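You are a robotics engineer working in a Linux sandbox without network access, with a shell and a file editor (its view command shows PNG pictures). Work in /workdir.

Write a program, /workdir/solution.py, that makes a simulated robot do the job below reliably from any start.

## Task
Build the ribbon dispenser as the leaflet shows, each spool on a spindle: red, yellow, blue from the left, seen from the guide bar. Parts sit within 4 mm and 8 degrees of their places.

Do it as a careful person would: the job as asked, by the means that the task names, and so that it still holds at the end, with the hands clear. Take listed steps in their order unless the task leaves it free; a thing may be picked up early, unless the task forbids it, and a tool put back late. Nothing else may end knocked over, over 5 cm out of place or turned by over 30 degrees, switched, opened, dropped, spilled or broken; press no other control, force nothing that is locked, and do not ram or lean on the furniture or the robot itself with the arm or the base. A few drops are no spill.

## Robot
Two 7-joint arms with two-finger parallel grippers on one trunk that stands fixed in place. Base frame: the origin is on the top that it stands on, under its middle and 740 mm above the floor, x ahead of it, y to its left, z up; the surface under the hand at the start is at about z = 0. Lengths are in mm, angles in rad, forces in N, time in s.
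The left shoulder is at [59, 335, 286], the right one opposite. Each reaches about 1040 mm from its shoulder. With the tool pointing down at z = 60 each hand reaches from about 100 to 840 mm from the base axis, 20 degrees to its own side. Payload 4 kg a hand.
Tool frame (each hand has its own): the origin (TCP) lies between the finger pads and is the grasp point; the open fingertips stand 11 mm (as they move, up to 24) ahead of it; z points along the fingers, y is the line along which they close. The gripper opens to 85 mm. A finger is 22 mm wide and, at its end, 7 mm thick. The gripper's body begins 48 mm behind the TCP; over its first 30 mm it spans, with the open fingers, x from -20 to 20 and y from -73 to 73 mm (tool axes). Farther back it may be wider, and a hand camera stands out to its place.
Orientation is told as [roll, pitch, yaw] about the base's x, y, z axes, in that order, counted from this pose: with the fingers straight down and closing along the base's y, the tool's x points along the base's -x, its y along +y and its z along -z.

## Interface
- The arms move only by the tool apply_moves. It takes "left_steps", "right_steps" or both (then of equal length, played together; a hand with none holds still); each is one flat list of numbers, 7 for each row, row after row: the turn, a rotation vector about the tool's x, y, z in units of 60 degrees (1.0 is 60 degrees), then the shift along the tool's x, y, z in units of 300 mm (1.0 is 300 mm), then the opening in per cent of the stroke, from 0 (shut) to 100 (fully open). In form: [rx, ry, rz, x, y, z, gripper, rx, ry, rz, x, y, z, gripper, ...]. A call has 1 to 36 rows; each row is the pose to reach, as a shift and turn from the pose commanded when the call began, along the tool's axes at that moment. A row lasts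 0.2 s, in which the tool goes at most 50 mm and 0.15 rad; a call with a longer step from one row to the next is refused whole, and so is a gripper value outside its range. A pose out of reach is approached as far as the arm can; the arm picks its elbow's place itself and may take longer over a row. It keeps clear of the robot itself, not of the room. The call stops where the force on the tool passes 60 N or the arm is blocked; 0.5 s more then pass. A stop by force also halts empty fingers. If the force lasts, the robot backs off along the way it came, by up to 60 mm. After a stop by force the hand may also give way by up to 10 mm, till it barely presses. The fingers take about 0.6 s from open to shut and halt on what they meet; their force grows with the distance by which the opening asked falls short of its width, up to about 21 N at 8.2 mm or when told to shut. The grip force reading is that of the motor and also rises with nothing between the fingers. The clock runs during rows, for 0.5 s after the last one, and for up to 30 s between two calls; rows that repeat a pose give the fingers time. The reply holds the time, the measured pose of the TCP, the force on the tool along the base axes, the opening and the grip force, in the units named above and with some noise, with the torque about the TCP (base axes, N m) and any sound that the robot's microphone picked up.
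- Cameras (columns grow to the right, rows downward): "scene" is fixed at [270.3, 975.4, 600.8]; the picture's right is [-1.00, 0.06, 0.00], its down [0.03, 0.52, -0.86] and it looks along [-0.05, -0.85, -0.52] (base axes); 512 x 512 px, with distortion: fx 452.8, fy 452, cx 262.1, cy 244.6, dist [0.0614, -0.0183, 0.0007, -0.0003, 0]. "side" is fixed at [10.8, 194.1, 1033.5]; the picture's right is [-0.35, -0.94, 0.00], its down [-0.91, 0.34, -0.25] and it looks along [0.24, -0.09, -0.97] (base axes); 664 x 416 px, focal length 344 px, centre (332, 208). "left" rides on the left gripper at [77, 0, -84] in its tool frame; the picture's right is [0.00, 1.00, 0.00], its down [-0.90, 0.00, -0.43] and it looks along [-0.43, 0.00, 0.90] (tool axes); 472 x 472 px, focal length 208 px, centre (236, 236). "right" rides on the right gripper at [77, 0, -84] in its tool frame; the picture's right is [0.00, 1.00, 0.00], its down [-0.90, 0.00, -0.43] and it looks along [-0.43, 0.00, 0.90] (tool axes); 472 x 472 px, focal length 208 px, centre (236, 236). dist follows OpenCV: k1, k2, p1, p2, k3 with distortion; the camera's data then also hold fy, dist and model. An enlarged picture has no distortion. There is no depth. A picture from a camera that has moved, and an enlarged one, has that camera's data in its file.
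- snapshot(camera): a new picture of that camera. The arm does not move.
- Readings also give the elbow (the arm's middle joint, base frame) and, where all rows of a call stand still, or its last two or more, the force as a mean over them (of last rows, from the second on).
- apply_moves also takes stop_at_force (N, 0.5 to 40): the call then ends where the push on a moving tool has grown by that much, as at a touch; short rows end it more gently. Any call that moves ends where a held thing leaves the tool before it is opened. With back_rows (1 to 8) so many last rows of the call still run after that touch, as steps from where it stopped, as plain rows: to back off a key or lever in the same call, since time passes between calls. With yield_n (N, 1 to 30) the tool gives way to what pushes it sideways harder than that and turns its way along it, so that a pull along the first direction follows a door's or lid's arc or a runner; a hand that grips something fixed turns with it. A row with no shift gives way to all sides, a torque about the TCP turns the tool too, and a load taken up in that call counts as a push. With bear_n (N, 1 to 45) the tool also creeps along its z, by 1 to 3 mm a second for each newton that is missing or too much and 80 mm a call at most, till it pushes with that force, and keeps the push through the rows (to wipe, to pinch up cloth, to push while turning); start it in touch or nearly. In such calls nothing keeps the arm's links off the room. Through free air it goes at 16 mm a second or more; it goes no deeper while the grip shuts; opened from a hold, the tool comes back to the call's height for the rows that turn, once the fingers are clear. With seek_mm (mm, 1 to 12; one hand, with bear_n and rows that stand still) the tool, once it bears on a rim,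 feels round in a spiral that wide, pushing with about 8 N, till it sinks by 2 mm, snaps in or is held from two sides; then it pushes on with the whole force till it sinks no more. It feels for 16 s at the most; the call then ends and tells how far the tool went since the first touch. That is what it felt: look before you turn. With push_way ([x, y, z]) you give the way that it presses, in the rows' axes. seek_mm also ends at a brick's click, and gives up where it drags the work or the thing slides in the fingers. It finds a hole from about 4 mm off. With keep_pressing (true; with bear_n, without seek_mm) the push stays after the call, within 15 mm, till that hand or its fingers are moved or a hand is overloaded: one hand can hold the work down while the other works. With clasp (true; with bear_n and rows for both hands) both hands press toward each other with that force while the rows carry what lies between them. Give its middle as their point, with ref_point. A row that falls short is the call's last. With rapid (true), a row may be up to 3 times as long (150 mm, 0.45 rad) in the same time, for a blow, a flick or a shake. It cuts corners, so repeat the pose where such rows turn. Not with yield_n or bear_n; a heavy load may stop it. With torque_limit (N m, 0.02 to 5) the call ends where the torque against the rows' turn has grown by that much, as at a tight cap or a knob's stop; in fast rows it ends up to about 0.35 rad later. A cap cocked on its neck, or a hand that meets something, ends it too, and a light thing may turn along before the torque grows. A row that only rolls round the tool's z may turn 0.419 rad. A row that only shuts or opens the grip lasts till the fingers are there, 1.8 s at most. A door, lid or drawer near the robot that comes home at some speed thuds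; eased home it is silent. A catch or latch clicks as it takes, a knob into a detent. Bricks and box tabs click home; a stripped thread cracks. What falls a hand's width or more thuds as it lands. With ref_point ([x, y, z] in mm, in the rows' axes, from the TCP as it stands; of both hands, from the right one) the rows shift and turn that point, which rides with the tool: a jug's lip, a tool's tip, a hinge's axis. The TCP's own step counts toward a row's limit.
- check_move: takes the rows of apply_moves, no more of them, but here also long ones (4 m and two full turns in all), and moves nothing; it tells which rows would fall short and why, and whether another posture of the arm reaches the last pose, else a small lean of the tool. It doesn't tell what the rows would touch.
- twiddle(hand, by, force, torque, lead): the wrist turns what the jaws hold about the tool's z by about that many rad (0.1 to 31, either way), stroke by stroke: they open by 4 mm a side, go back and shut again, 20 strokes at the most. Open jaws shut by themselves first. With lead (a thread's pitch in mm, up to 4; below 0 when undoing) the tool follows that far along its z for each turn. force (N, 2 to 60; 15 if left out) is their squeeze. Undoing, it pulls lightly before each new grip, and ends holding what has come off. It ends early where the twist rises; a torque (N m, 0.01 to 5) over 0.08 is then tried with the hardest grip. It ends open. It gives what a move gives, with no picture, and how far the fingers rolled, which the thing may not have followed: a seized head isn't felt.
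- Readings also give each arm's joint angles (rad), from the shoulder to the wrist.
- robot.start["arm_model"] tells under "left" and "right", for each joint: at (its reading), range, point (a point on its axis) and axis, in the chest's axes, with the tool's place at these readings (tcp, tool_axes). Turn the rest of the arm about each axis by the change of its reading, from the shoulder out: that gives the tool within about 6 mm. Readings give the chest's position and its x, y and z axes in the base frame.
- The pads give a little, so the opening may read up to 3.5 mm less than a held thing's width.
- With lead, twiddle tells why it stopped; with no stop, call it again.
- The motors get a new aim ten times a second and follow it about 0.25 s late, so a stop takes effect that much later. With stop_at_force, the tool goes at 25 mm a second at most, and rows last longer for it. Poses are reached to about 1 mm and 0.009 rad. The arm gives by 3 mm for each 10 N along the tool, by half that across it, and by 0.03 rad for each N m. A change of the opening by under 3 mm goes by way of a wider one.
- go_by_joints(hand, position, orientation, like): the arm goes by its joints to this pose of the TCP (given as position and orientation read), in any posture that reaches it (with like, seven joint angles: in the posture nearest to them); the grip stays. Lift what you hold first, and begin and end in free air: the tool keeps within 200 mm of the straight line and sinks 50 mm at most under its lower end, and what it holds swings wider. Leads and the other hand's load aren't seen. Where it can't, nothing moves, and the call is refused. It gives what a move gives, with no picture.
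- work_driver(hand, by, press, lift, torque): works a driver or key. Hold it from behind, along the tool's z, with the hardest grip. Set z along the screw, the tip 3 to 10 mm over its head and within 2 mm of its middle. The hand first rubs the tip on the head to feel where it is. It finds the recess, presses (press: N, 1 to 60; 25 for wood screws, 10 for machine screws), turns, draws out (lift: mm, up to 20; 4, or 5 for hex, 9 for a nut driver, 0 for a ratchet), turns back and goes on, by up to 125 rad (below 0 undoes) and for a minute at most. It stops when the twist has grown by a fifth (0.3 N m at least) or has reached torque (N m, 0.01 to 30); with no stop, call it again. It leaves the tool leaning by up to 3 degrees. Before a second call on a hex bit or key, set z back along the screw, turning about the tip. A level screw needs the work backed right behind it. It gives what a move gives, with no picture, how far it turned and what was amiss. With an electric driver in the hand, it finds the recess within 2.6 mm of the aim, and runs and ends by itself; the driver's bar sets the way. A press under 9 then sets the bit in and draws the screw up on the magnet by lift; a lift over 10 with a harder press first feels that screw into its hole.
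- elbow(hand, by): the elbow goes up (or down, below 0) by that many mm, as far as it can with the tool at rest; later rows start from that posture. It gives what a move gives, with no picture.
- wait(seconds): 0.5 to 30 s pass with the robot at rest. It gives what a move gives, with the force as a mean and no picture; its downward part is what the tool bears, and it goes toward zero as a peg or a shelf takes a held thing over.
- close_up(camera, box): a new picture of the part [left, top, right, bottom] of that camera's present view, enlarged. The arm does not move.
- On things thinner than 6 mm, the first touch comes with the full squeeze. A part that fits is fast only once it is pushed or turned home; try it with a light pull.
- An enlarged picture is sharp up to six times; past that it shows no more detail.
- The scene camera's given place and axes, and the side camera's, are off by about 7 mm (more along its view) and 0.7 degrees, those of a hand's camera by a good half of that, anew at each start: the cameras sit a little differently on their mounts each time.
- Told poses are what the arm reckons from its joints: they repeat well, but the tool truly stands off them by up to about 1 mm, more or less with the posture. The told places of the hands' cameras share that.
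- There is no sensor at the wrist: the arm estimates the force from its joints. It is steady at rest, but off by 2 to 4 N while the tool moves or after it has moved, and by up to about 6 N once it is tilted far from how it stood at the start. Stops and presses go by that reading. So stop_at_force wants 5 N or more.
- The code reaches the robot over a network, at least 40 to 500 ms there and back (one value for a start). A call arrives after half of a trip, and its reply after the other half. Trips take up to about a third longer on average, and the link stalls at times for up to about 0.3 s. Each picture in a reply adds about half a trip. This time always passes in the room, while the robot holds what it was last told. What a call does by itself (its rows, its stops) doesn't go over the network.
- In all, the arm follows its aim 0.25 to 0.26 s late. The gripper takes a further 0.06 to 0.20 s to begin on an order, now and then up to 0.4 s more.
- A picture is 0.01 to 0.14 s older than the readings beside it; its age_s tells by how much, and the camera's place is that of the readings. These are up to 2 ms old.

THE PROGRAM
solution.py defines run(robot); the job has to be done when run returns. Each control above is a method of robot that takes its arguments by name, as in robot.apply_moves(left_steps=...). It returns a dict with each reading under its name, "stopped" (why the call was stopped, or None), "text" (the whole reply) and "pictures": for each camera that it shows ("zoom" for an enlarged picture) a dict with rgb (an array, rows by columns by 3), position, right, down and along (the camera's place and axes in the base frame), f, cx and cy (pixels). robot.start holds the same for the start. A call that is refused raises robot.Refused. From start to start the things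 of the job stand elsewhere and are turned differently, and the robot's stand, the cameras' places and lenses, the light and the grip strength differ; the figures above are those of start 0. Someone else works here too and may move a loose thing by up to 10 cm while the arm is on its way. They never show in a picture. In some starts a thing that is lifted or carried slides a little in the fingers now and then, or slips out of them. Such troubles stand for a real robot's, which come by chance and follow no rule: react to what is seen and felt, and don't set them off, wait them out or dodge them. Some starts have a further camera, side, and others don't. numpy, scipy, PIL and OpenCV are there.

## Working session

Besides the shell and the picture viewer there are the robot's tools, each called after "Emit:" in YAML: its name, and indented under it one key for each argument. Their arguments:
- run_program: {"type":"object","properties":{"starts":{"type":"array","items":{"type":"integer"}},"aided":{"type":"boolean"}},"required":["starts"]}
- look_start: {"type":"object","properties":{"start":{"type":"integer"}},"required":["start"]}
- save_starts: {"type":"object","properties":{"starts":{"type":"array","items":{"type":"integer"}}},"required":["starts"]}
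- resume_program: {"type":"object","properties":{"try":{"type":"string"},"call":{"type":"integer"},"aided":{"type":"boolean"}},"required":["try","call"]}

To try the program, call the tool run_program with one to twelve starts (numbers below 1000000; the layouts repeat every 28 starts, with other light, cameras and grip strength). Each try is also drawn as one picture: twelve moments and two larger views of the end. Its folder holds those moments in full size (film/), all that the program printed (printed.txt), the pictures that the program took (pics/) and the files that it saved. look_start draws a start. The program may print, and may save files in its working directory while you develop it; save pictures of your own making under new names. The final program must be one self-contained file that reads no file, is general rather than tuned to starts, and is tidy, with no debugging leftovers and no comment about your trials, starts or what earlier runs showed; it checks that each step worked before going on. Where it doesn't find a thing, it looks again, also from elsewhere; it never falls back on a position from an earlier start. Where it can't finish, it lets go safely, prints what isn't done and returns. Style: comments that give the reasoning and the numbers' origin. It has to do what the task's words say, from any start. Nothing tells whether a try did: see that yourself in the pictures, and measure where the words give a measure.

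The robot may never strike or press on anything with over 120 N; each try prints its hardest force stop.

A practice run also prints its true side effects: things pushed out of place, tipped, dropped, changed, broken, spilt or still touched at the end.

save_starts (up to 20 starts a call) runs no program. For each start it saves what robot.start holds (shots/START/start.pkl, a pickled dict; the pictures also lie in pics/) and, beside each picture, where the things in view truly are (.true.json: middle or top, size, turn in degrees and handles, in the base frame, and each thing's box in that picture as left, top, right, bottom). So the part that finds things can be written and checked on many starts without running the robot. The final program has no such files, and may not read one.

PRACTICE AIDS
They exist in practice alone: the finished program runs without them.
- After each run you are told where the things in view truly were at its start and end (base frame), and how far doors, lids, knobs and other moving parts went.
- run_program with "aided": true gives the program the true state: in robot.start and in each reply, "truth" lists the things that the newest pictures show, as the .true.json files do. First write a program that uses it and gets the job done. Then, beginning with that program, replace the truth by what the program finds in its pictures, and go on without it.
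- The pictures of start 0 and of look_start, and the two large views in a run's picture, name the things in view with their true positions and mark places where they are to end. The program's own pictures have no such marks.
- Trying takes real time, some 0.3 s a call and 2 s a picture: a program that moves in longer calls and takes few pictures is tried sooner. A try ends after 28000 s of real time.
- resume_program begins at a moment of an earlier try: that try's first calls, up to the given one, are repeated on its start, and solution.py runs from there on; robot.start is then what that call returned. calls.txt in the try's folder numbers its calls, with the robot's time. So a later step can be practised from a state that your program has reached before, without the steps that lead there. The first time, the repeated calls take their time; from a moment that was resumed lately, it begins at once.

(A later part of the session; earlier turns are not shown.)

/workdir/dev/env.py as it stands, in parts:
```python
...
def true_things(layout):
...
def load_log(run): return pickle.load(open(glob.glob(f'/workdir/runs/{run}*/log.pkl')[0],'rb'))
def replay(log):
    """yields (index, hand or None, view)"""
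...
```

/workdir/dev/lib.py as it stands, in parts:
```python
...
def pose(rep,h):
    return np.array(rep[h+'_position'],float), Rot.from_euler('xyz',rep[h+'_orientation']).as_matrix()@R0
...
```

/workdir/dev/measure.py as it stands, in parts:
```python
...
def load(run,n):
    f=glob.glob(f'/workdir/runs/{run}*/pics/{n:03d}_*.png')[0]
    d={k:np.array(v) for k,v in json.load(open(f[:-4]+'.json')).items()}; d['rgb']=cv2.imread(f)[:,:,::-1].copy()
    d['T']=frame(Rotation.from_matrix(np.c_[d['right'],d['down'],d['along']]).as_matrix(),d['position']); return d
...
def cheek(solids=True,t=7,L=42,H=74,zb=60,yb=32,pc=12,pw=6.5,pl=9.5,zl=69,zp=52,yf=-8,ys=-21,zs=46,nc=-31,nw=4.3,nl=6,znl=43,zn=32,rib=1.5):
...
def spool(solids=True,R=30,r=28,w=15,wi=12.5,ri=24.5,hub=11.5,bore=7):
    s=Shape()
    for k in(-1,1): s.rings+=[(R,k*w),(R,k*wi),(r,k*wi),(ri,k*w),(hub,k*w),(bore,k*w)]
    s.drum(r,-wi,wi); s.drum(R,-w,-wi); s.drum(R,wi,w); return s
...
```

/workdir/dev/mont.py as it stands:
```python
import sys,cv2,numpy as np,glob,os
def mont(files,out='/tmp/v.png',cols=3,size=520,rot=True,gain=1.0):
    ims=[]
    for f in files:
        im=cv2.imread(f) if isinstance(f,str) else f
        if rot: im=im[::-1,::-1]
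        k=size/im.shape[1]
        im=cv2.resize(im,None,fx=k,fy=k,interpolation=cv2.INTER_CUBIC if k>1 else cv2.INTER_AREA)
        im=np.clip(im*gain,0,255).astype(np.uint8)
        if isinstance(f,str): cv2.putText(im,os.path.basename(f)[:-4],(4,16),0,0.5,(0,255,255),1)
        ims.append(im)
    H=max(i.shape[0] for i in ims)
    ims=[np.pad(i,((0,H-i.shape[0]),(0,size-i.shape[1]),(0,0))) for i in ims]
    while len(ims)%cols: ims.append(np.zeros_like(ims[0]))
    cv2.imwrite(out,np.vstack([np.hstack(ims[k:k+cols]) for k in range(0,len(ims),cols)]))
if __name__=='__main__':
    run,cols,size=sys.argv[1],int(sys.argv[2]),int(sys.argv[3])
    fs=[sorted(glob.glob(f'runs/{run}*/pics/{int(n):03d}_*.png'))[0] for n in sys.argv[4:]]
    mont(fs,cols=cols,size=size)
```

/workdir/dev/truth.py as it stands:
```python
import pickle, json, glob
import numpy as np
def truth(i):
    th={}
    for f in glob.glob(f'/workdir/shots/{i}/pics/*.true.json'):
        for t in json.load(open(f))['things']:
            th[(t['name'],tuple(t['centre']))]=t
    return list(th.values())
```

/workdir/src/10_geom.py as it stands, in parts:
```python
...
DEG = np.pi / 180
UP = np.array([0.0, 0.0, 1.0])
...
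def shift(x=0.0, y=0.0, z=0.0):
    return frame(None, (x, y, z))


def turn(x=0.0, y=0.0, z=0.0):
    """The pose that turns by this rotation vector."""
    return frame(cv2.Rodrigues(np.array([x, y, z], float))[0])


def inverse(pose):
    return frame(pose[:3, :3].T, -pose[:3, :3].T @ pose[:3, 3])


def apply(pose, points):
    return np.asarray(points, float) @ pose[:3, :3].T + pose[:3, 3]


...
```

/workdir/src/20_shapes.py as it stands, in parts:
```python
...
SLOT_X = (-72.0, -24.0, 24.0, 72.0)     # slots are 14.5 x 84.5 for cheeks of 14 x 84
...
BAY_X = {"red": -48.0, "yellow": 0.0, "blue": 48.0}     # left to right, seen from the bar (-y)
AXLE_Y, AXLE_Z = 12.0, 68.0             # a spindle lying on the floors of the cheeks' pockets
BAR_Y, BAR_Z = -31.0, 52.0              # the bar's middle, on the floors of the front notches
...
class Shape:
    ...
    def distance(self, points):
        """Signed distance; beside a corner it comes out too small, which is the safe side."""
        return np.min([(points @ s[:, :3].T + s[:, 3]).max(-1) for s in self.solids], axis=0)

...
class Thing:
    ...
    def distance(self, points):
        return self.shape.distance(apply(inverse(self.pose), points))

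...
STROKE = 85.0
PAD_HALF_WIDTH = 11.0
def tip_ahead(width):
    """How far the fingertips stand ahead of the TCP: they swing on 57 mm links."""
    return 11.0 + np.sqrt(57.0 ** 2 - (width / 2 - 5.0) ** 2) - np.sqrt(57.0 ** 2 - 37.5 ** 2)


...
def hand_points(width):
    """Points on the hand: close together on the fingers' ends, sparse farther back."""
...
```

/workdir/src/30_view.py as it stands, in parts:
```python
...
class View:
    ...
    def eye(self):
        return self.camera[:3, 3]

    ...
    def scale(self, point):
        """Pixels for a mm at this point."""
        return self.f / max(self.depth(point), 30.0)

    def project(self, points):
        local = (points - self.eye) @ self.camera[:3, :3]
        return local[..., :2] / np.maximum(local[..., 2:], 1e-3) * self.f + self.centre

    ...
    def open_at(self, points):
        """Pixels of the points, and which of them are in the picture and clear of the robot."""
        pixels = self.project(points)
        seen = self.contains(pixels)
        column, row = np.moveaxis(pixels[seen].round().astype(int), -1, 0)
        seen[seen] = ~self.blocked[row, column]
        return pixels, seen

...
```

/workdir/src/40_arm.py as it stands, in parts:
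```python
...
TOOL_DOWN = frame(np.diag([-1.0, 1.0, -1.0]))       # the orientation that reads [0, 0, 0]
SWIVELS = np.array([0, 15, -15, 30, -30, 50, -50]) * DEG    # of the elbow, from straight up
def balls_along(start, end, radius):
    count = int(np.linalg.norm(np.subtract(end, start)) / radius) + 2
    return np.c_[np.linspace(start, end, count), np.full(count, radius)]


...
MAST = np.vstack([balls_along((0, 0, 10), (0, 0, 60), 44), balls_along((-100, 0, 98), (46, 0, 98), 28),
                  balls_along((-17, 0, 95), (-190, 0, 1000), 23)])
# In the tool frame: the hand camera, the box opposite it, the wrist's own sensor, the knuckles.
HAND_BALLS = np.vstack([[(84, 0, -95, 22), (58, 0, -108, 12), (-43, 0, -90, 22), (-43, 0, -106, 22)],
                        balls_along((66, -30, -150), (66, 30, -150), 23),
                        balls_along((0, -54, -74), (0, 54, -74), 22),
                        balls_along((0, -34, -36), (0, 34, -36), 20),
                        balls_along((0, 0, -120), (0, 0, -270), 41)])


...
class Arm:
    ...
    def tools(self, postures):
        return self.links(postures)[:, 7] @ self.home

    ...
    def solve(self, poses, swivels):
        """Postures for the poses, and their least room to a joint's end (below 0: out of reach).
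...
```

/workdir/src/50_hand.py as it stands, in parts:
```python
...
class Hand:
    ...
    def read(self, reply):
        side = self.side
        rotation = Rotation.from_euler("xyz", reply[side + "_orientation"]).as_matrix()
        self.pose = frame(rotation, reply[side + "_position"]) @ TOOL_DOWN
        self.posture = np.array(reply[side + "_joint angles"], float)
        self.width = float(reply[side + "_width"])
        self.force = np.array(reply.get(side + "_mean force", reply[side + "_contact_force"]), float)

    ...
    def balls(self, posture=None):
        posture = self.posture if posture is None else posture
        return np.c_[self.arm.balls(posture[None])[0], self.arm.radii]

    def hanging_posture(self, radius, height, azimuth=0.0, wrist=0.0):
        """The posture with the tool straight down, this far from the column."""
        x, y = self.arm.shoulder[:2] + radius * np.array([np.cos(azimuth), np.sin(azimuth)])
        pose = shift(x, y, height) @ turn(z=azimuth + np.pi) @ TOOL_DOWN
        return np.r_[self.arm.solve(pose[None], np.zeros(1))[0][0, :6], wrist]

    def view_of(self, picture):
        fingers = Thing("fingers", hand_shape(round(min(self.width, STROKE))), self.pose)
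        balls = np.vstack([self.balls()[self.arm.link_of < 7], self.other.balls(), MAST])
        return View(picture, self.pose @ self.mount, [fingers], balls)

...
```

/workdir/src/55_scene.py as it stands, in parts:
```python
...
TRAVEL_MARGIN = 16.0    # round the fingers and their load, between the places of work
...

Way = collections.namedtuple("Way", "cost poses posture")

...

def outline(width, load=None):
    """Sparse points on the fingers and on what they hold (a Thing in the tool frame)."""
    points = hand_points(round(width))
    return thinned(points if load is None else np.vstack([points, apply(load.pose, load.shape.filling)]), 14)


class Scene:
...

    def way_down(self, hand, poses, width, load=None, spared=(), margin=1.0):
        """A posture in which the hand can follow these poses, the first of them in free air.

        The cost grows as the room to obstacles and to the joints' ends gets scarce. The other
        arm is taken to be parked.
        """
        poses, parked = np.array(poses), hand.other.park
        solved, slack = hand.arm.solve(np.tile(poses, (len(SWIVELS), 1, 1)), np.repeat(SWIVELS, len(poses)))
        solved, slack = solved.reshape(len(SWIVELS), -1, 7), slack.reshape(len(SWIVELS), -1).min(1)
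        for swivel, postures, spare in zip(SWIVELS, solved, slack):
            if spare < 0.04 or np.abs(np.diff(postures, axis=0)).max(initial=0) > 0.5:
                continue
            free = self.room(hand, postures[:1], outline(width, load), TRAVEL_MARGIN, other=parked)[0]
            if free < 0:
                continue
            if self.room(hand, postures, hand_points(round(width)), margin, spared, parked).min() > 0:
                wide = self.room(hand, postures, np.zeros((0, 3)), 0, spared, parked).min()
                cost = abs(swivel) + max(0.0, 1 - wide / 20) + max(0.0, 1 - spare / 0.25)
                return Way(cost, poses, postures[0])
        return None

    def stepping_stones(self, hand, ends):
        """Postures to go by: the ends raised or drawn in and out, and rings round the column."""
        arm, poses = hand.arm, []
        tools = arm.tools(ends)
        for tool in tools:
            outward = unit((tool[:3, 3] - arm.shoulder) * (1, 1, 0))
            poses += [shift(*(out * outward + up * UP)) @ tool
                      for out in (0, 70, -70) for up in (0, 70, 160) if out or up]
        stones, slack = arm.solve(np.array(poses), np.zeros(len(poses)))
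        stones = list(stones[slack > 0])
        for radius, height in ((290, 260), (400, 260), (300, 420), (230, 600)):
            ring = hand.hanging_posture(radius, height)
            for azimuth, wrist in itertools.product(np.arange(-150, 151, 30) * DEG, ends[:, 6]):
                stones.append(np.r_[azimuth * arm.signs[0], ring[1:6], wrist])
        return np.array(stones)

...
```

```bash
cd /workdir && python3 - <<'E'
s=open('src/55_scene.py').read()
a=s.index('    def way_down('); b=s.index('    def stepping_stones')
s=s[:a]+'''    def way(self, hand, at, empty, loaded, width, load, spared):
        """How the hand can come to the pose `at` and leave it, or None.

        empty and loaded are the corners of the two paths, as shifts from `at` out to free air.
        The cost grows as the room to obstacles and to the joints' ends gets scarce. The other
        arm is taken to be parked.
        """
        corners = np.array([*empty[::-1], np.zeros(3), *loaded])
        track = np.vstack([np.linspace(a, b, int(np.linalg.norm(b - a) / 18) + 2)
                           for a, b in zip(corners, corners[1:])])
        poses = np.tile(at, (len(track), 1, 1))
        poses[:, :3, 3] += track
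        solved, slack = hand.arm.solve(np.tile(poses, (len(SWIVELS), 1, 1)), np.repeat(SWIVELS, len(poses)))
        solved, slack = solved.reshape(len(SWIVELS), -1, 7), slack.reshape(len(SWIVELS), -1).min(1)
        room = functools.partial(self.room, hand, other=hand.other.park)
        for swivel, postures, spare in zip(SWIVELS, solved, slack):
            if spare < 0.04 or np.abs(np.diff(postures, axis=0)).max() > 0.4:
                continue
            wide = room(postures, np.zeros((0, 3)), 0).min()
            if wide < 0:
                continue
            if (room(postures[:1], outline(width), TRAVEL_MARGIN) < 0
                    or room(postures[-1:], outline(load=load), TRAVEL_MARGIN) < 0
                    or room(postures[:len(postures) * 2 // 3], hand_points(round(width)), 0.5, spared).min() < 0):
                return None     # no other place of the elbow would help the fingers
            cost = abs(swivel) + max(0.0, 1 - wide / 20) + max(0.0, 1 - spare / 0.25)
            return Way(cost, at, empty, loaded, postures[0], postures[-1])
        return None

'''+s[b:]
s=s.replace('"cost poses posture"','"cost at empty loaded empty_posture loaded_posture"')
s=s.replace("def outline(width, load=None):","def outline(width=STROKE / 2, load=None):")
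s=s.replace("(230, 600))","(230, 520))")
open('src/55_scene.py','w').write(s)
E
cat > src/58_grasp.py <<'E'

# ----------------------------------------------------------------------------------------------
# Grasps, and choosing the hand and the grasp for a step.
# ----------------------------------------------------------------------------------------------

CARRY_HEIGHT = 115.0    # of a load's underside: over the finished dispenser (96 mm) and a margin
LEANS = np.array([0, 10, -10, 20, -20, 30, -30, 40, -40]) * DEG
FLIPS = (0.0, np.pi)

# A grasp: the tool's pose in the part's frame, the width held, the opening to come and go with.
Grasp = collections.namedtuple("Grasp", "cost tool width opening")
Plan = collections.namedtuple("Plan", "cost hand part grasp pick target end_grasp place")


def pinch(point, behind_tips, width, yaw, lean=0.0, roll=0.0):
    """The tool that closes to this width on a point, that far behind the fingertips.

    At yaw 0 it closes along y. It leans about its closing line, and rolls about the part's x.
    """
    return (shift(*point) @ turn(x=roll) @ turn(z=yaw) @ TOOL_DOWN @ turn(y=lean)
            @ shift(z=behind_tips - tip_ahead(width)))


def cheek_grasps():
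    """Across the thickness, over the centre of mass, 29 mm deep: the knuckles clear the next cheek."""
    return [[Grasp(abs(lean) * 2, pinch((0, 4, 58), 13, 14, np.pi / 2 + flip, lean), 14, 28)]
            for lean in LEANS for flip in FLIPS]


def spindle_grasps():
    """By the last 6.5 mm of an end, which overhangs the rest by 8.5 mm. The roll is free."""
    return [[Grasp(abs(roll) * 2, turn(z=end) @ pinch((21.5 + PAD_HALF_WIDTH - 6.5, 0, 0), 6, 12, flip, 0, roll), 12, 24)
             for roll in LEANS for end in FLIPS] for flip in FLIPS]


def spool_grasps():
    """Across the ribbon, between the flanges. The roll is free."""
    return [[Grasp(abs(roll) * 1.5, pinch((0, 0, 0), 12, 53, flip, 0, roll), 53, 66)
             for roll in LEANS for flip in FLIPS]]


def bar_grasps():
    """By the top 6 mm at its middle: deeper, a finger would not fit between bar and spool."""
    return [[Grasp(abs(lean) * 4, pinch((0, 0, 6.9), 3, 7.6, flip, lean), 7.6, 24) for flip in FLIPS]
            for lean in LEANS[:7]]


def way_to(scene, hand, shape, pose, grasp, spared, sideways=0.0):
    """The way to a part at this pose: empty along the fingers, loaded straight up.

    With sideways, both paths first run that far along the part's axis, toward the hand.
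    """
    at = pose @ grasp.tool
    rise = (CARRY_HEIGHT - apply(pose, shape.corners)[:, 2].min()) * UP
    if sideways:
        out = sideways * np.sign(grasp.tool[0, 3]) * pose[:3, 0]
        empty = loaded = [out, out + rise]
    else:
        in_tool = apply(inverse(grasp.tool), shape.corners)
        back = -at[:3, 2] * (tip_ahead(grasp.opening) - in_tool[:, 2].min() + 10)
        empty, loaded = [back, back * (1, 1, 0) + rise], [rise]
    return scene.way(hand, at, empty, loaded, grasp.opening, Thing("load", shape, inverse(grasp.tool)), spared)


def best_way(scene, hand, shape, pose, grasps, spared, sideways=0.0):
    """(cost, grasp, way) for the best of these grasps, which come cheapest first."""
    best = (np.inf, None, None)
    for grasp in grasps:
        if grasp.cost >= best[0]:
            break
        way = way_to(scene, hand, shape, pose, grasp, spared, sideways)
        if way is not None and grasp.cost + way.cost < best[0]:
            best = (grasp.cost + way.cost, grasp, way)
    return best


def best_plan(scene, hand_costs, part, families, target, sideways=0.0):
    """The cheapest way to take the part and bring it to the target pose, or None.

    Within a family the grasps hold the part alike, as it is symmetric, so it may be taken with
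    one of them and put down with another.
    """
    best = None
    options = [(cost + family[0].cost, hand, family) for hand, cost in hand_costs for family in families]
    for least, hand, family in sorted(options, key=lambda option: option[0]):
        if best is not None and least + family[0].cost >= best.cost:
            break
        pick_cost, grasp, pick = best_way(scene, hand, part.shape, part.pose, family, [part])
        if pick is None:
            continue
        place_cost, end_grasp, place = best_way(scene, hand, part.shape, target, family, [part], sideways)
        cost = least - family[0].cost + pick_cost + place_cost
        if place is not None and (best is None or cost < best.cost):
            best = Plan(cost, hand, part, grasp, pick, target, end_grasp, place)
    return best
E
cat > /tmp/feas.py <<'E'
exec(open('/workdir/dev/env.py').read())
def tilt(g): return np.degrees(np.arccos(-g.tool[2,2]))
def d(p): return '----' if p is None else '%s%.0f/%.0f(%.1f)'%(p.hand.side[0].upper(),tilt(p.grasp),tilt(p.end_grasp),p.cost)
for k in map(int,sys.argv[1:]):
    H,v=replay([('start',{},pickle.load(open(f'shots/{k}/start.pkl','rb')))])
    for h,s in((H['left'],1),(H['right'],-1)): h.park=h.hanging_posture(230,520,s*0.8)
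    hc=[(h,0) for h in H.values()]
    for flip in FLIPS[:1]:
        t0=time.time(); sc=Scene(); sc.things=true_things(k); N=lambda n:[t for t in sc.things if t.name==n]
        B=N('base')[0].pose@turn(z=flip); out=[]
        for x,c in zip(SLOT_X,N('cheek')):
            tg=B@shift(x,0,10); p=best_plan(sc,hc,c,cheek_grasps(),tg); out.append(d(p)); c.pose=tg
        for (col,x),sp in zip(BAY_X.items(),N('spindle')):
            s=N(col+' spool')[0]
            p=best_plan(sc,hc,sp,spindle_grasps(),s.pose@shift(0,0,0),45); out.append('| '+d(p)); sc.things.remove(sp)
            tg=B@shift(x,AXLE_Y,AXLE_Z); p=best_plan(sc,hc,s,spool_grasps(),tg); out.append(d(p)); s.pose=tg
        p=best_plan(sc,hc,N('bar')[0],bar_grasps(),B@shift(0,BAR_Y-8,BAR_Z+14)); out.append('| '+d(p))
        print(k,'%.0fs'%(time.time()-t0),*out,flush=True)
E
export OMP_NUM_THREADS=1; python3 /tmp/feas.py 0 4 7 > /tmp/a.txt 2>&1 & OMP_NUM_THREADS=1 python3 /tmp/feas.py 11 14 >/tmp/b.txt 2>&1; wait; cat /tmp/a.txt /tmp/b.txt
```

```text
0 8s L10/10(1.4) L0/0(1.4) ---- L0/0(1.4) | ---- ---- | ---- ---- | ---- ---- | R0/0(0.4)
4 5s L0/0(0.7) R0/0(1.5) R0/0(1.9) L20/20(3.7) | ---- ---- | ---- ---- | ---- ---- | R0/0(0.4)
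7 7s L20/20(2.2) L0/0(1.4) L0/0(2.2) R0/0(1.4) | ---- ---- | ---- ---- | ---- ---- | L0/0(0.4)
11 7s R0/0(0.7) R0/0(1.4) R10/10(2.5) R10/10(2.2) | ---- ---- | ---- ---- | ---- ---- | R0/0(0.4)
14 5s ---- R0/0(1.4) R0/0(1.4) R0/0(2.0) | ---- ---- | ---- ---- | ---- ---- | R0/0(0.6)
```

```bash
cd /workdir && python3 - <<'E'
s=open('src/40_arm.py').read()
s=s.replace('''# In the tool frame: the hand camera, the box opposite it, the wrist's own sensor, the knuckles.
HAND_BALLS = np.vstack([[(84, 0, -95, 22), (58, 0, -108, 12), (-43, 0, -90, 22), (-43, 0, -106, 22)],
                        balls_along((66, -30, -150), (66, 30, -150), 23),
                        balls_along((0, -54, -74), (0, 54, -74), 22),
                        balls_along((0, -34, -36), (0, 34, -36), 20),
                        balls_along((0, 0, -120), (0, 0, -270), 41)])
''','''# In the tool frame: the hand camera, the box opposite it, the wrist's own sensor, the wrist.
HAND_BALLS = np.vstack([[(84, 0, -95, 22), (58, 0, -108, 12), (-43, 0, -90, 22), (-43, 0, -106, 22)],
                        balls_along((66, -30, -150), (66, 30, -150), 23),
                        balls_along((0, 0, -120), (0, 0, -270), 41)])
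# The fingers at any opening, as the other hand has to reckon with them.
FINGER_BALLS = np.vstack([balls_along((0, -50, -60), (0, 50, -60), 34), balls_along((0, -40, -5), (0, 40, -5), 34)])
''')
open('src/40_arm.py','w').write(s)
s=open('src/50_hand.py').read()
s=s.replace('''        return np.c_[self.arm.balls(posture[None])[0], self.arm.radii]
''','''        fingers = apply(self.arm.tools(posture[None])[0], FINGER_BALLS[:, :3])
        return np.vstack([np.c_[self.arm.balls(posture[None])[0], self.arm.radii],
                          np.c_[fingers, FINGER_BALLS[:, 3]]])
''').replace("self.balls()[self.arm.link_of < 7]","self.balls()[np.flatnonzero(self.arm.link_of < 7)]")
open('src/50_hand.py','w').write(s)
E
export OMP_NUM_THREADS=1; python3 /tmp/feas.py 0 4 7 > /tmp/a.txt 2>&1 & OMP_NUM_THREADS=1 python3 /tmp/feas.py 11 14 >/tmp/b.txt 2>&1; wait; cat /tmp/a.txt /tmp/b.txt
cat > /tmp/t2.py <<'E'
exec(open('/workdir/dev/env.py').read())
T=true_things(0)
for name,fam in (('spindle',spindle_grasps()),('red spool',spool_grasps()),('cheek',cheek_grasps())):
  for t in [t for t in T if t.name==name]:
    g=fam[0][0]; P=apply(t.pose@g.tool,hand_points(g.opening))
    print(name,[(o.name,round(o.distance(P).min(),1)) for o in T if o.distance(P).min()<8],P[:,2].min())
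E
python3 /tmp/t2.py
```

```text
0 6s L10/10(0.7) L0/0(0.0) L30/30(2.2) L0/0(0.0) | ---- L0/0(0.0) | ---- L0/0(0.0) | ---- L0/0(0.0) | L0/0(0.0)
4 4s L0/0(0.0) R0/0(0.1) R0/0(0.5) L20/20(2.0) | ---- ---- | ---- L0/20(0.5) | ---- ---- | R0/0(0.0)
7 6s L20/20(1.4) L0/0(0.0) L10/10(0.8) R0/0(0.0) | ---- R0/0(0.0) | ---- L0/0(0.0) | ---- R0/0(0.0) | L0/0(0.0)
11 5s L0/0(0.0) R0/0(0.0) R10/10(1.1) R0/0(1.1) | ---- ---- | ---- L0/10(0.4) | ---- ---- | R0/0(0.0)
14 3s ---- R0/0(0.0) R0/0(0.3) R0/0(0.7) | ---- ---- | ---- L10/20(0.8) | ---- ---- | R0/0(0.1)
spindle [('spindle', np.float64(6.1)), ('spindle rest', np.float64(2.7))] 14.422684900176222
spindle [('spindle', np.float64(6.1)), ('spindle rest', np.float64(1.0))] 14.422684900176222
spindle [('spindle', np.float64(6.1)), ('spindle rest', np.float64(1.7))] 14.422684900176225
red spool [('red spool', np.float64(5.0))] 29.140910671949626
cheek [('cheek', np.float64(7.0))] 45.67991235662328
cheek [('cheek', np.float64(7.0))] 45.6799123566233
cheek [('cheek', np.float64(7.0))] 45.67991235662329
cheek [('cheek', np.float64(7.0))] 45.6799123566233
```

```bash
cd /workdir && python3 - <<'E'
s=open('src/58_grasp.py').read()
s=s.replace("LEANS = np.array([0, 10, -10, 20, -20, 30, -30, 40, -40]) * DEG","LEANS = np.array([0, 6, -6, 12, -12, 20, -20, 28, -28, 36, -36, 44, -44]) * DEG")
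s=s.replace("pinch((0, 0, 0), 12, 53, flip, 0, roll), 53, 66)","pinch((0, 0, 0), 8, 53, flip, 0, roll), 53, 64)")
open('src/58_grasp.py','w').write(s)
s=open('/tmp/feas.py').read()
s=s.replace("p=best_plan(sc,hc,sp,spindle_grasps(),s.pose@shift(0,0,0),45)","p=best_plan(sc,hc,sp,spindle_grasps(),s.pose,45)").replace("FLIPS[:1]","FLIPS")
open('/tmp/feas.py','w').write(s)
s=open('src/58_grasp.py').read()
s=s.replace('''        out = sideways * np.sign(grasp.tool[0, 3]) * pose[:3, 0]
        empty = loaded = [out, out + rise]
''','''        outward = np.sign(grasp.tool[0, 3]) * pose[:3, 0]
        at = shift(*(FLANGE_GAP * outward)) @ at
        empty = loaded = [sideways * outward, sideways * outward + rise]
''').replace("FLIPS = (0.0, np.pi)\n","FLIPS = (0.0, np.pi)\nFLANGE_GAP = 0.8        # left between the fingers and the spool when its spindle is in\n")
open('src/58_grasp.py','w').write(s)
E
export OMP_NUM_THREADS=1; python3 /tmp/feas.py $(seq 0 13) > /tmp/a.txt 2>&1 & OMP_NUM_THREADS=1 python3 /tmp/feas.py $(seq 14 27) >/tmp/b.txt 2>&1; wait; cat /tmp/a.txt /tmp/b.txt | sed 's/([0-9.]*)//g; s/0\/0//g'
```

```text
0 1s L6/6 L L28/28 L | L L | L L | L L | L
0 1s R6/6 L R6/6 L | L L | L L | L L | L
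1 2s L R R L20/20 | L L0/6 | L L0/12 | L0/12 L12/20 | L
1 2s R6/6 R R L | L L0/12 | L L0/12 | L0/12 L12/0 | R6/6
2 5s R20/20 R20/20 R6/6 R | R ---- | R L | ---- L | L
2 5s R R6/6 R20/20 R28/28 | R ---- | R L | ---- L | L
3 1s L R ---- R | L L | L L | L L | L
3 1s L R ---- R | L L | L L | L L | L
4 3s L R R6/6 L28/28 | L0/12 L12/6 | L L0/12 | L0/28 L36/20 | R
4 3s R6/6 R R L12/12 | L0/12 L12/28 | L L0/20 | L0/28 L36/6 | R
5 3s R R L12/12 L12/12 | L L0/20 | L L0/20 | L L0/20 | ----
5 3s R R6/6 R6/6 R20/20 | L L0/20 | L L0/28 | L L0/20 | R
6 1s L L R R | L L | L R | L L | L
6 1s L L R R | L L | L R | L L | L
7 2s L20/20 L L6/6 R | R R | L L | R R | L
7 2s L20/20 L L R | R R | L L | R R | L
8 1s R R L R | L L | L R | L L | L
8 1s R R L R | L L | L R | L L | L
9 2s R R R R | L0/6 L6/20 | L L0/20 | L0/20 L20/12 | R
9 2s R R R R | L0/6 L6/6 | L L0/12 | L0/20 L20/12 | R
10 3s R R R L | L0/6 L12/20 | L L0/20 | L0/28 L28/6 | R
10 3s L R R L20/20 | L0/6 L12/0 | L L0/12 | L0/28 L28/20 | R
11 4s L R R12/12 R | L0/12 L12/0 | L L0/12 | L0/28 L28/20 | R
11 4s R R L6/6 L | L0/12 L12/28 | L L0/20 | L0/28 L28/0 | R
12 3s L R L L | R R | L L0/6 | R0/12 L36/6 | L
12 3s R R L L | R R | L L | R0/12 L36/0 | R
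13 2s L L L R | L L | L L | R R12/0 | L
13 2s R L L L | L L | L L | R L12/0 | L
14 3s ---- R R R | L0/20 ---- | L0/6 L6/12 | L0/44 L36/20 | R
14 3s ---- R R L | L0/20 ---- | L0/6 L6/20 | L0/44 L36/12 | R
15 1s R R L L | L L0/12 | L L | L L | L
15 2s R12/12 R R R | L L | L L | L L0/12 | L
16 2s R6/6 R6/6 R R | R0/6 L | R L | R0/28 L | L
16 2s R R6/6 R6/6 R6/6 | R0/6 L | R L | R0/28 L | L
17 4s R44/44 R ---- L | L L0/44 | L L0/36 | L0/6 L6/0 | R
17 4s L R ---- ---- | L L0/12 | L L0/28 | L0/6 L6/44 | R
18 2s L L R L6/6 | R R | L L | R R6/0 | L
18 2s L L L L | R R | L L | R R6/0 | L
19 3s L L R L12/12 | R R | L L | R0/6 R2 | L
19 2s R R L L | R R | L R | R0/6 R2 | L
20 3s L R R R28/28 | L L6/12 | L L0/28 | L0/12 L28/36 | R
20 4s R28/28 R R L | L L6/36 | L L0/28 | L0/12 L28/6 | R
21 2s L R R R | L L | L L0/12 | L0/6 L12/20 | L
21 2s R R R L | L L0/12 | L L0/6 | L0/6 L12/0 | R6/6
22 1s R L R R | L L | L R | L L | L
22 1s L L R R | L L | L R | L L | L
23 1s R R R L | L L | L L | L L | L
23 1s R R L L | L L | L L | L L | R
24 2s L L R L | L L | L L | R R | L
24 2s L6/6 L R L6/6 | L L | L L | R R | L
25 2s L L L L6/6 | R R | L L | R0/12 L36/0 | L
25 2s L L L L6/6 | R R | L L | R0/12 L36/0 | L
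26 3s R R R L28/28 | L L | L L0/20 | L L0/36 | R
26 2s R R R L | L L0/28 | L L0/12 | L L | R
27 1s R L L R | L L | L L | L L | L
27 2s L6/6 L L R | L L | L L | L L | L
```

```bash
cd /workdir && cat >> dev/env.py <<'E'
def plan_view(things,title='',extra=(),k=0.55):
    im=np.full((int(800*k),int(1300*k),3),255,np.uint8)
    P=lambda p:np.stack([(650-p[...,1])*k,(700-p[...,0])*k],-1).round().astype(np.int32)
    col={'red spool':(0,0,255),'yellow spool':(0,200,200),'blue spool':(255,0,0),'base':(30,60,120),'bar':(0,140,180)}
    for y in(330,-330):
        c=tuple(int(v) for v in P(np.array([60,y,0]))); cv2.circle(im,c,int(46*k),(120,120,120),-1); cv2.circle(im,c,int(242*k),(200,200,200),1)
    for b in MAST[:14]: cv2.circle(im,tuple(int(v) for v in P(b[:3])),int(b[3]*k),(90,90,90),1)
    for i,t in enumerate(things):
        for c in t.shape.pieces: cv2.polylines(im,[cv2.convexHull(P(apply(t.pose,c)))],True,col.get(t.name,(0,0,0)),1)
        if t.name=='cheek': cv2.circle(im,tuple(int(v) for v in P(apply(t.pose,(0,-42,0)))),3,(0,160,0),-1); cv2.putText(im,str([u for u in things if u.name=='cheek'].index(t)),tuple(int(v)+6 for v in P(t.pose[:3,3])),0,0.4,(0,0,200),1)
    cv2.putText(im,title,(5,20),0,0.7,(0,0,0),2); return im
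E
python3 - <<'E'
exec(open('/workdir/dev/env.py').read())
mont([plan_view(true_things(k),str(k)) for k in (2,3,14,17)],cols=2,size=715,rot=False)
E
```

```text
(no output)
```

View /tmp/v.png

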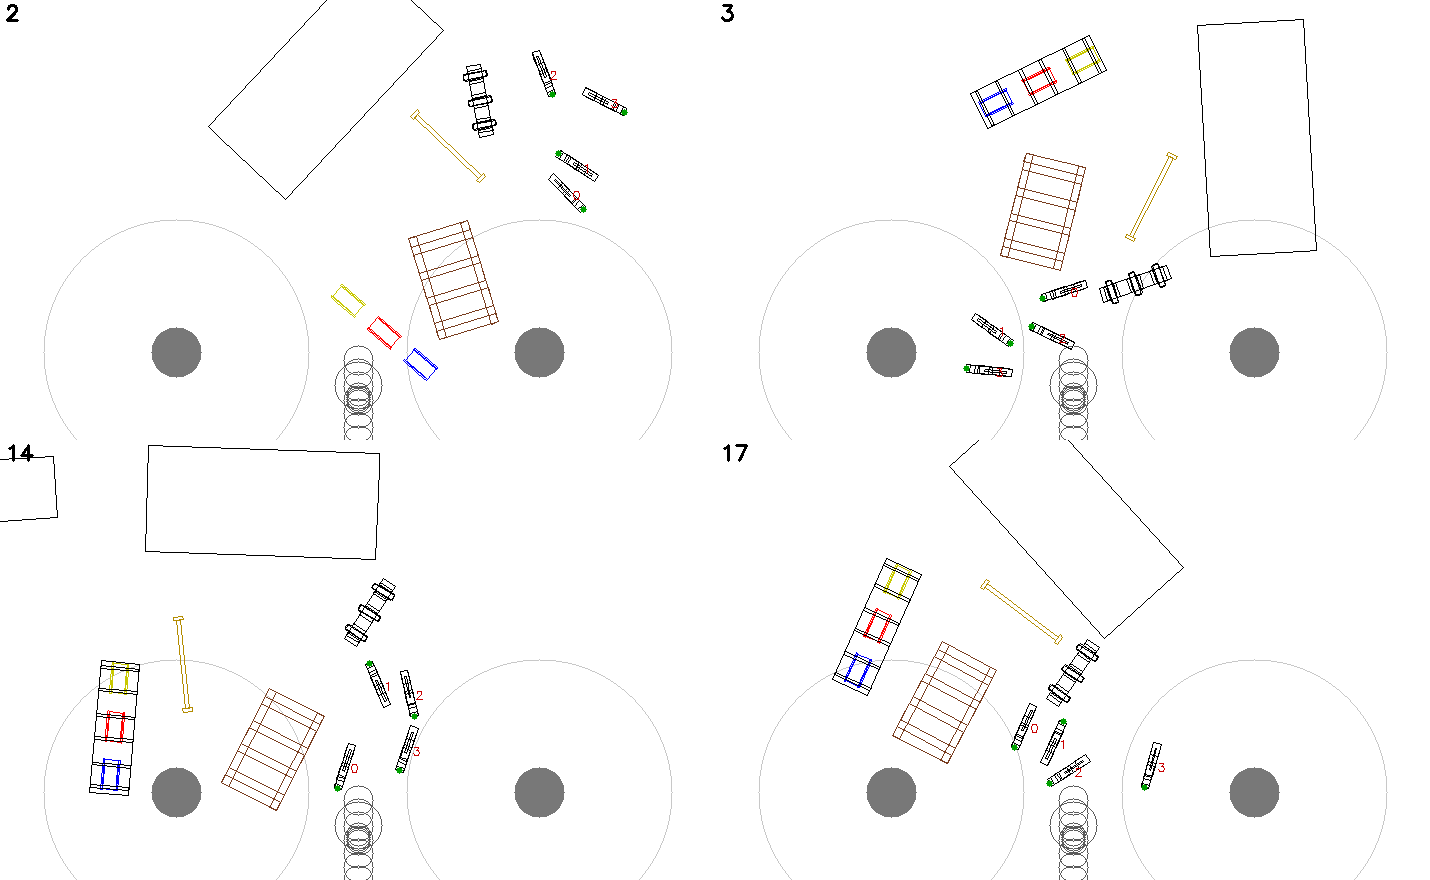

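```bash
cd /workdir && cat > /tmp/m.py <<'E'
exec(open('/workdir/dev/env.py').read())
ims=[]
cands=[]
for k in range(200,212):
    H,views=replay(load_log(f'009_start{k}'))
    for v in views:
        P=np.array([[70,0,98.],[0,0,0],[-40,0,98]])
        v.balls=np.zeros((0,4))
        px,s=v.open_at(P)
        if s.all(): cands.append((v.scale(P[0]),k,v))
cands.sort(key=lambda c:-c[0])
sel=[c for c in cands if c[2].side in('left','right')][:6]+[c for c in cands if c[2].side=='scene'][:2]
for sc,k,v in sel:
    S=5; im=cv2.resize(np.ascontiguousarray(v.rgb[:,:,::-1]),None,fx=S,fy=S,interpolation=cv2.INTER_CUBIC); im=np.clip(im*1.6,0,255).astype(np.uint8)
    for b in MAST[:12]:
        c=(v.project(b[:3])+.5)*S; cv2.circle(im,tuple(int(x) for x in c),int(b[3]*v.scale(b[:3])*S),(0,255,0),1)
    c=((v.project(np.array([20,0,70.]))+.5)*S).astype(int); r=int(130*sc*S)
    im=np.pad(im,((r,r),(r,r),(0,0)))[c[1]:c[1]+2*r,c[0]:c[0]+2*r]
    cv2.putText(im,str(v.eye.round()),(5,30),0,r/350,(0,255,255),2); ims.append(im)
mont(ims,cols=4,size=400,rot=False)
E
python3 /tmp/m.py; ls runs/006_start7/pics | grep png | tr '\n' ' '
```

```text
000_left.png 000_right.png 000_scene.png 000_side.png 004_zoom.png 006_zoom.png 009_zoom.png 011_zoom.png 013_zoom.png 016_zoom.png 017_right.png 022_left.png 026_right.png 029_right.png 
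```

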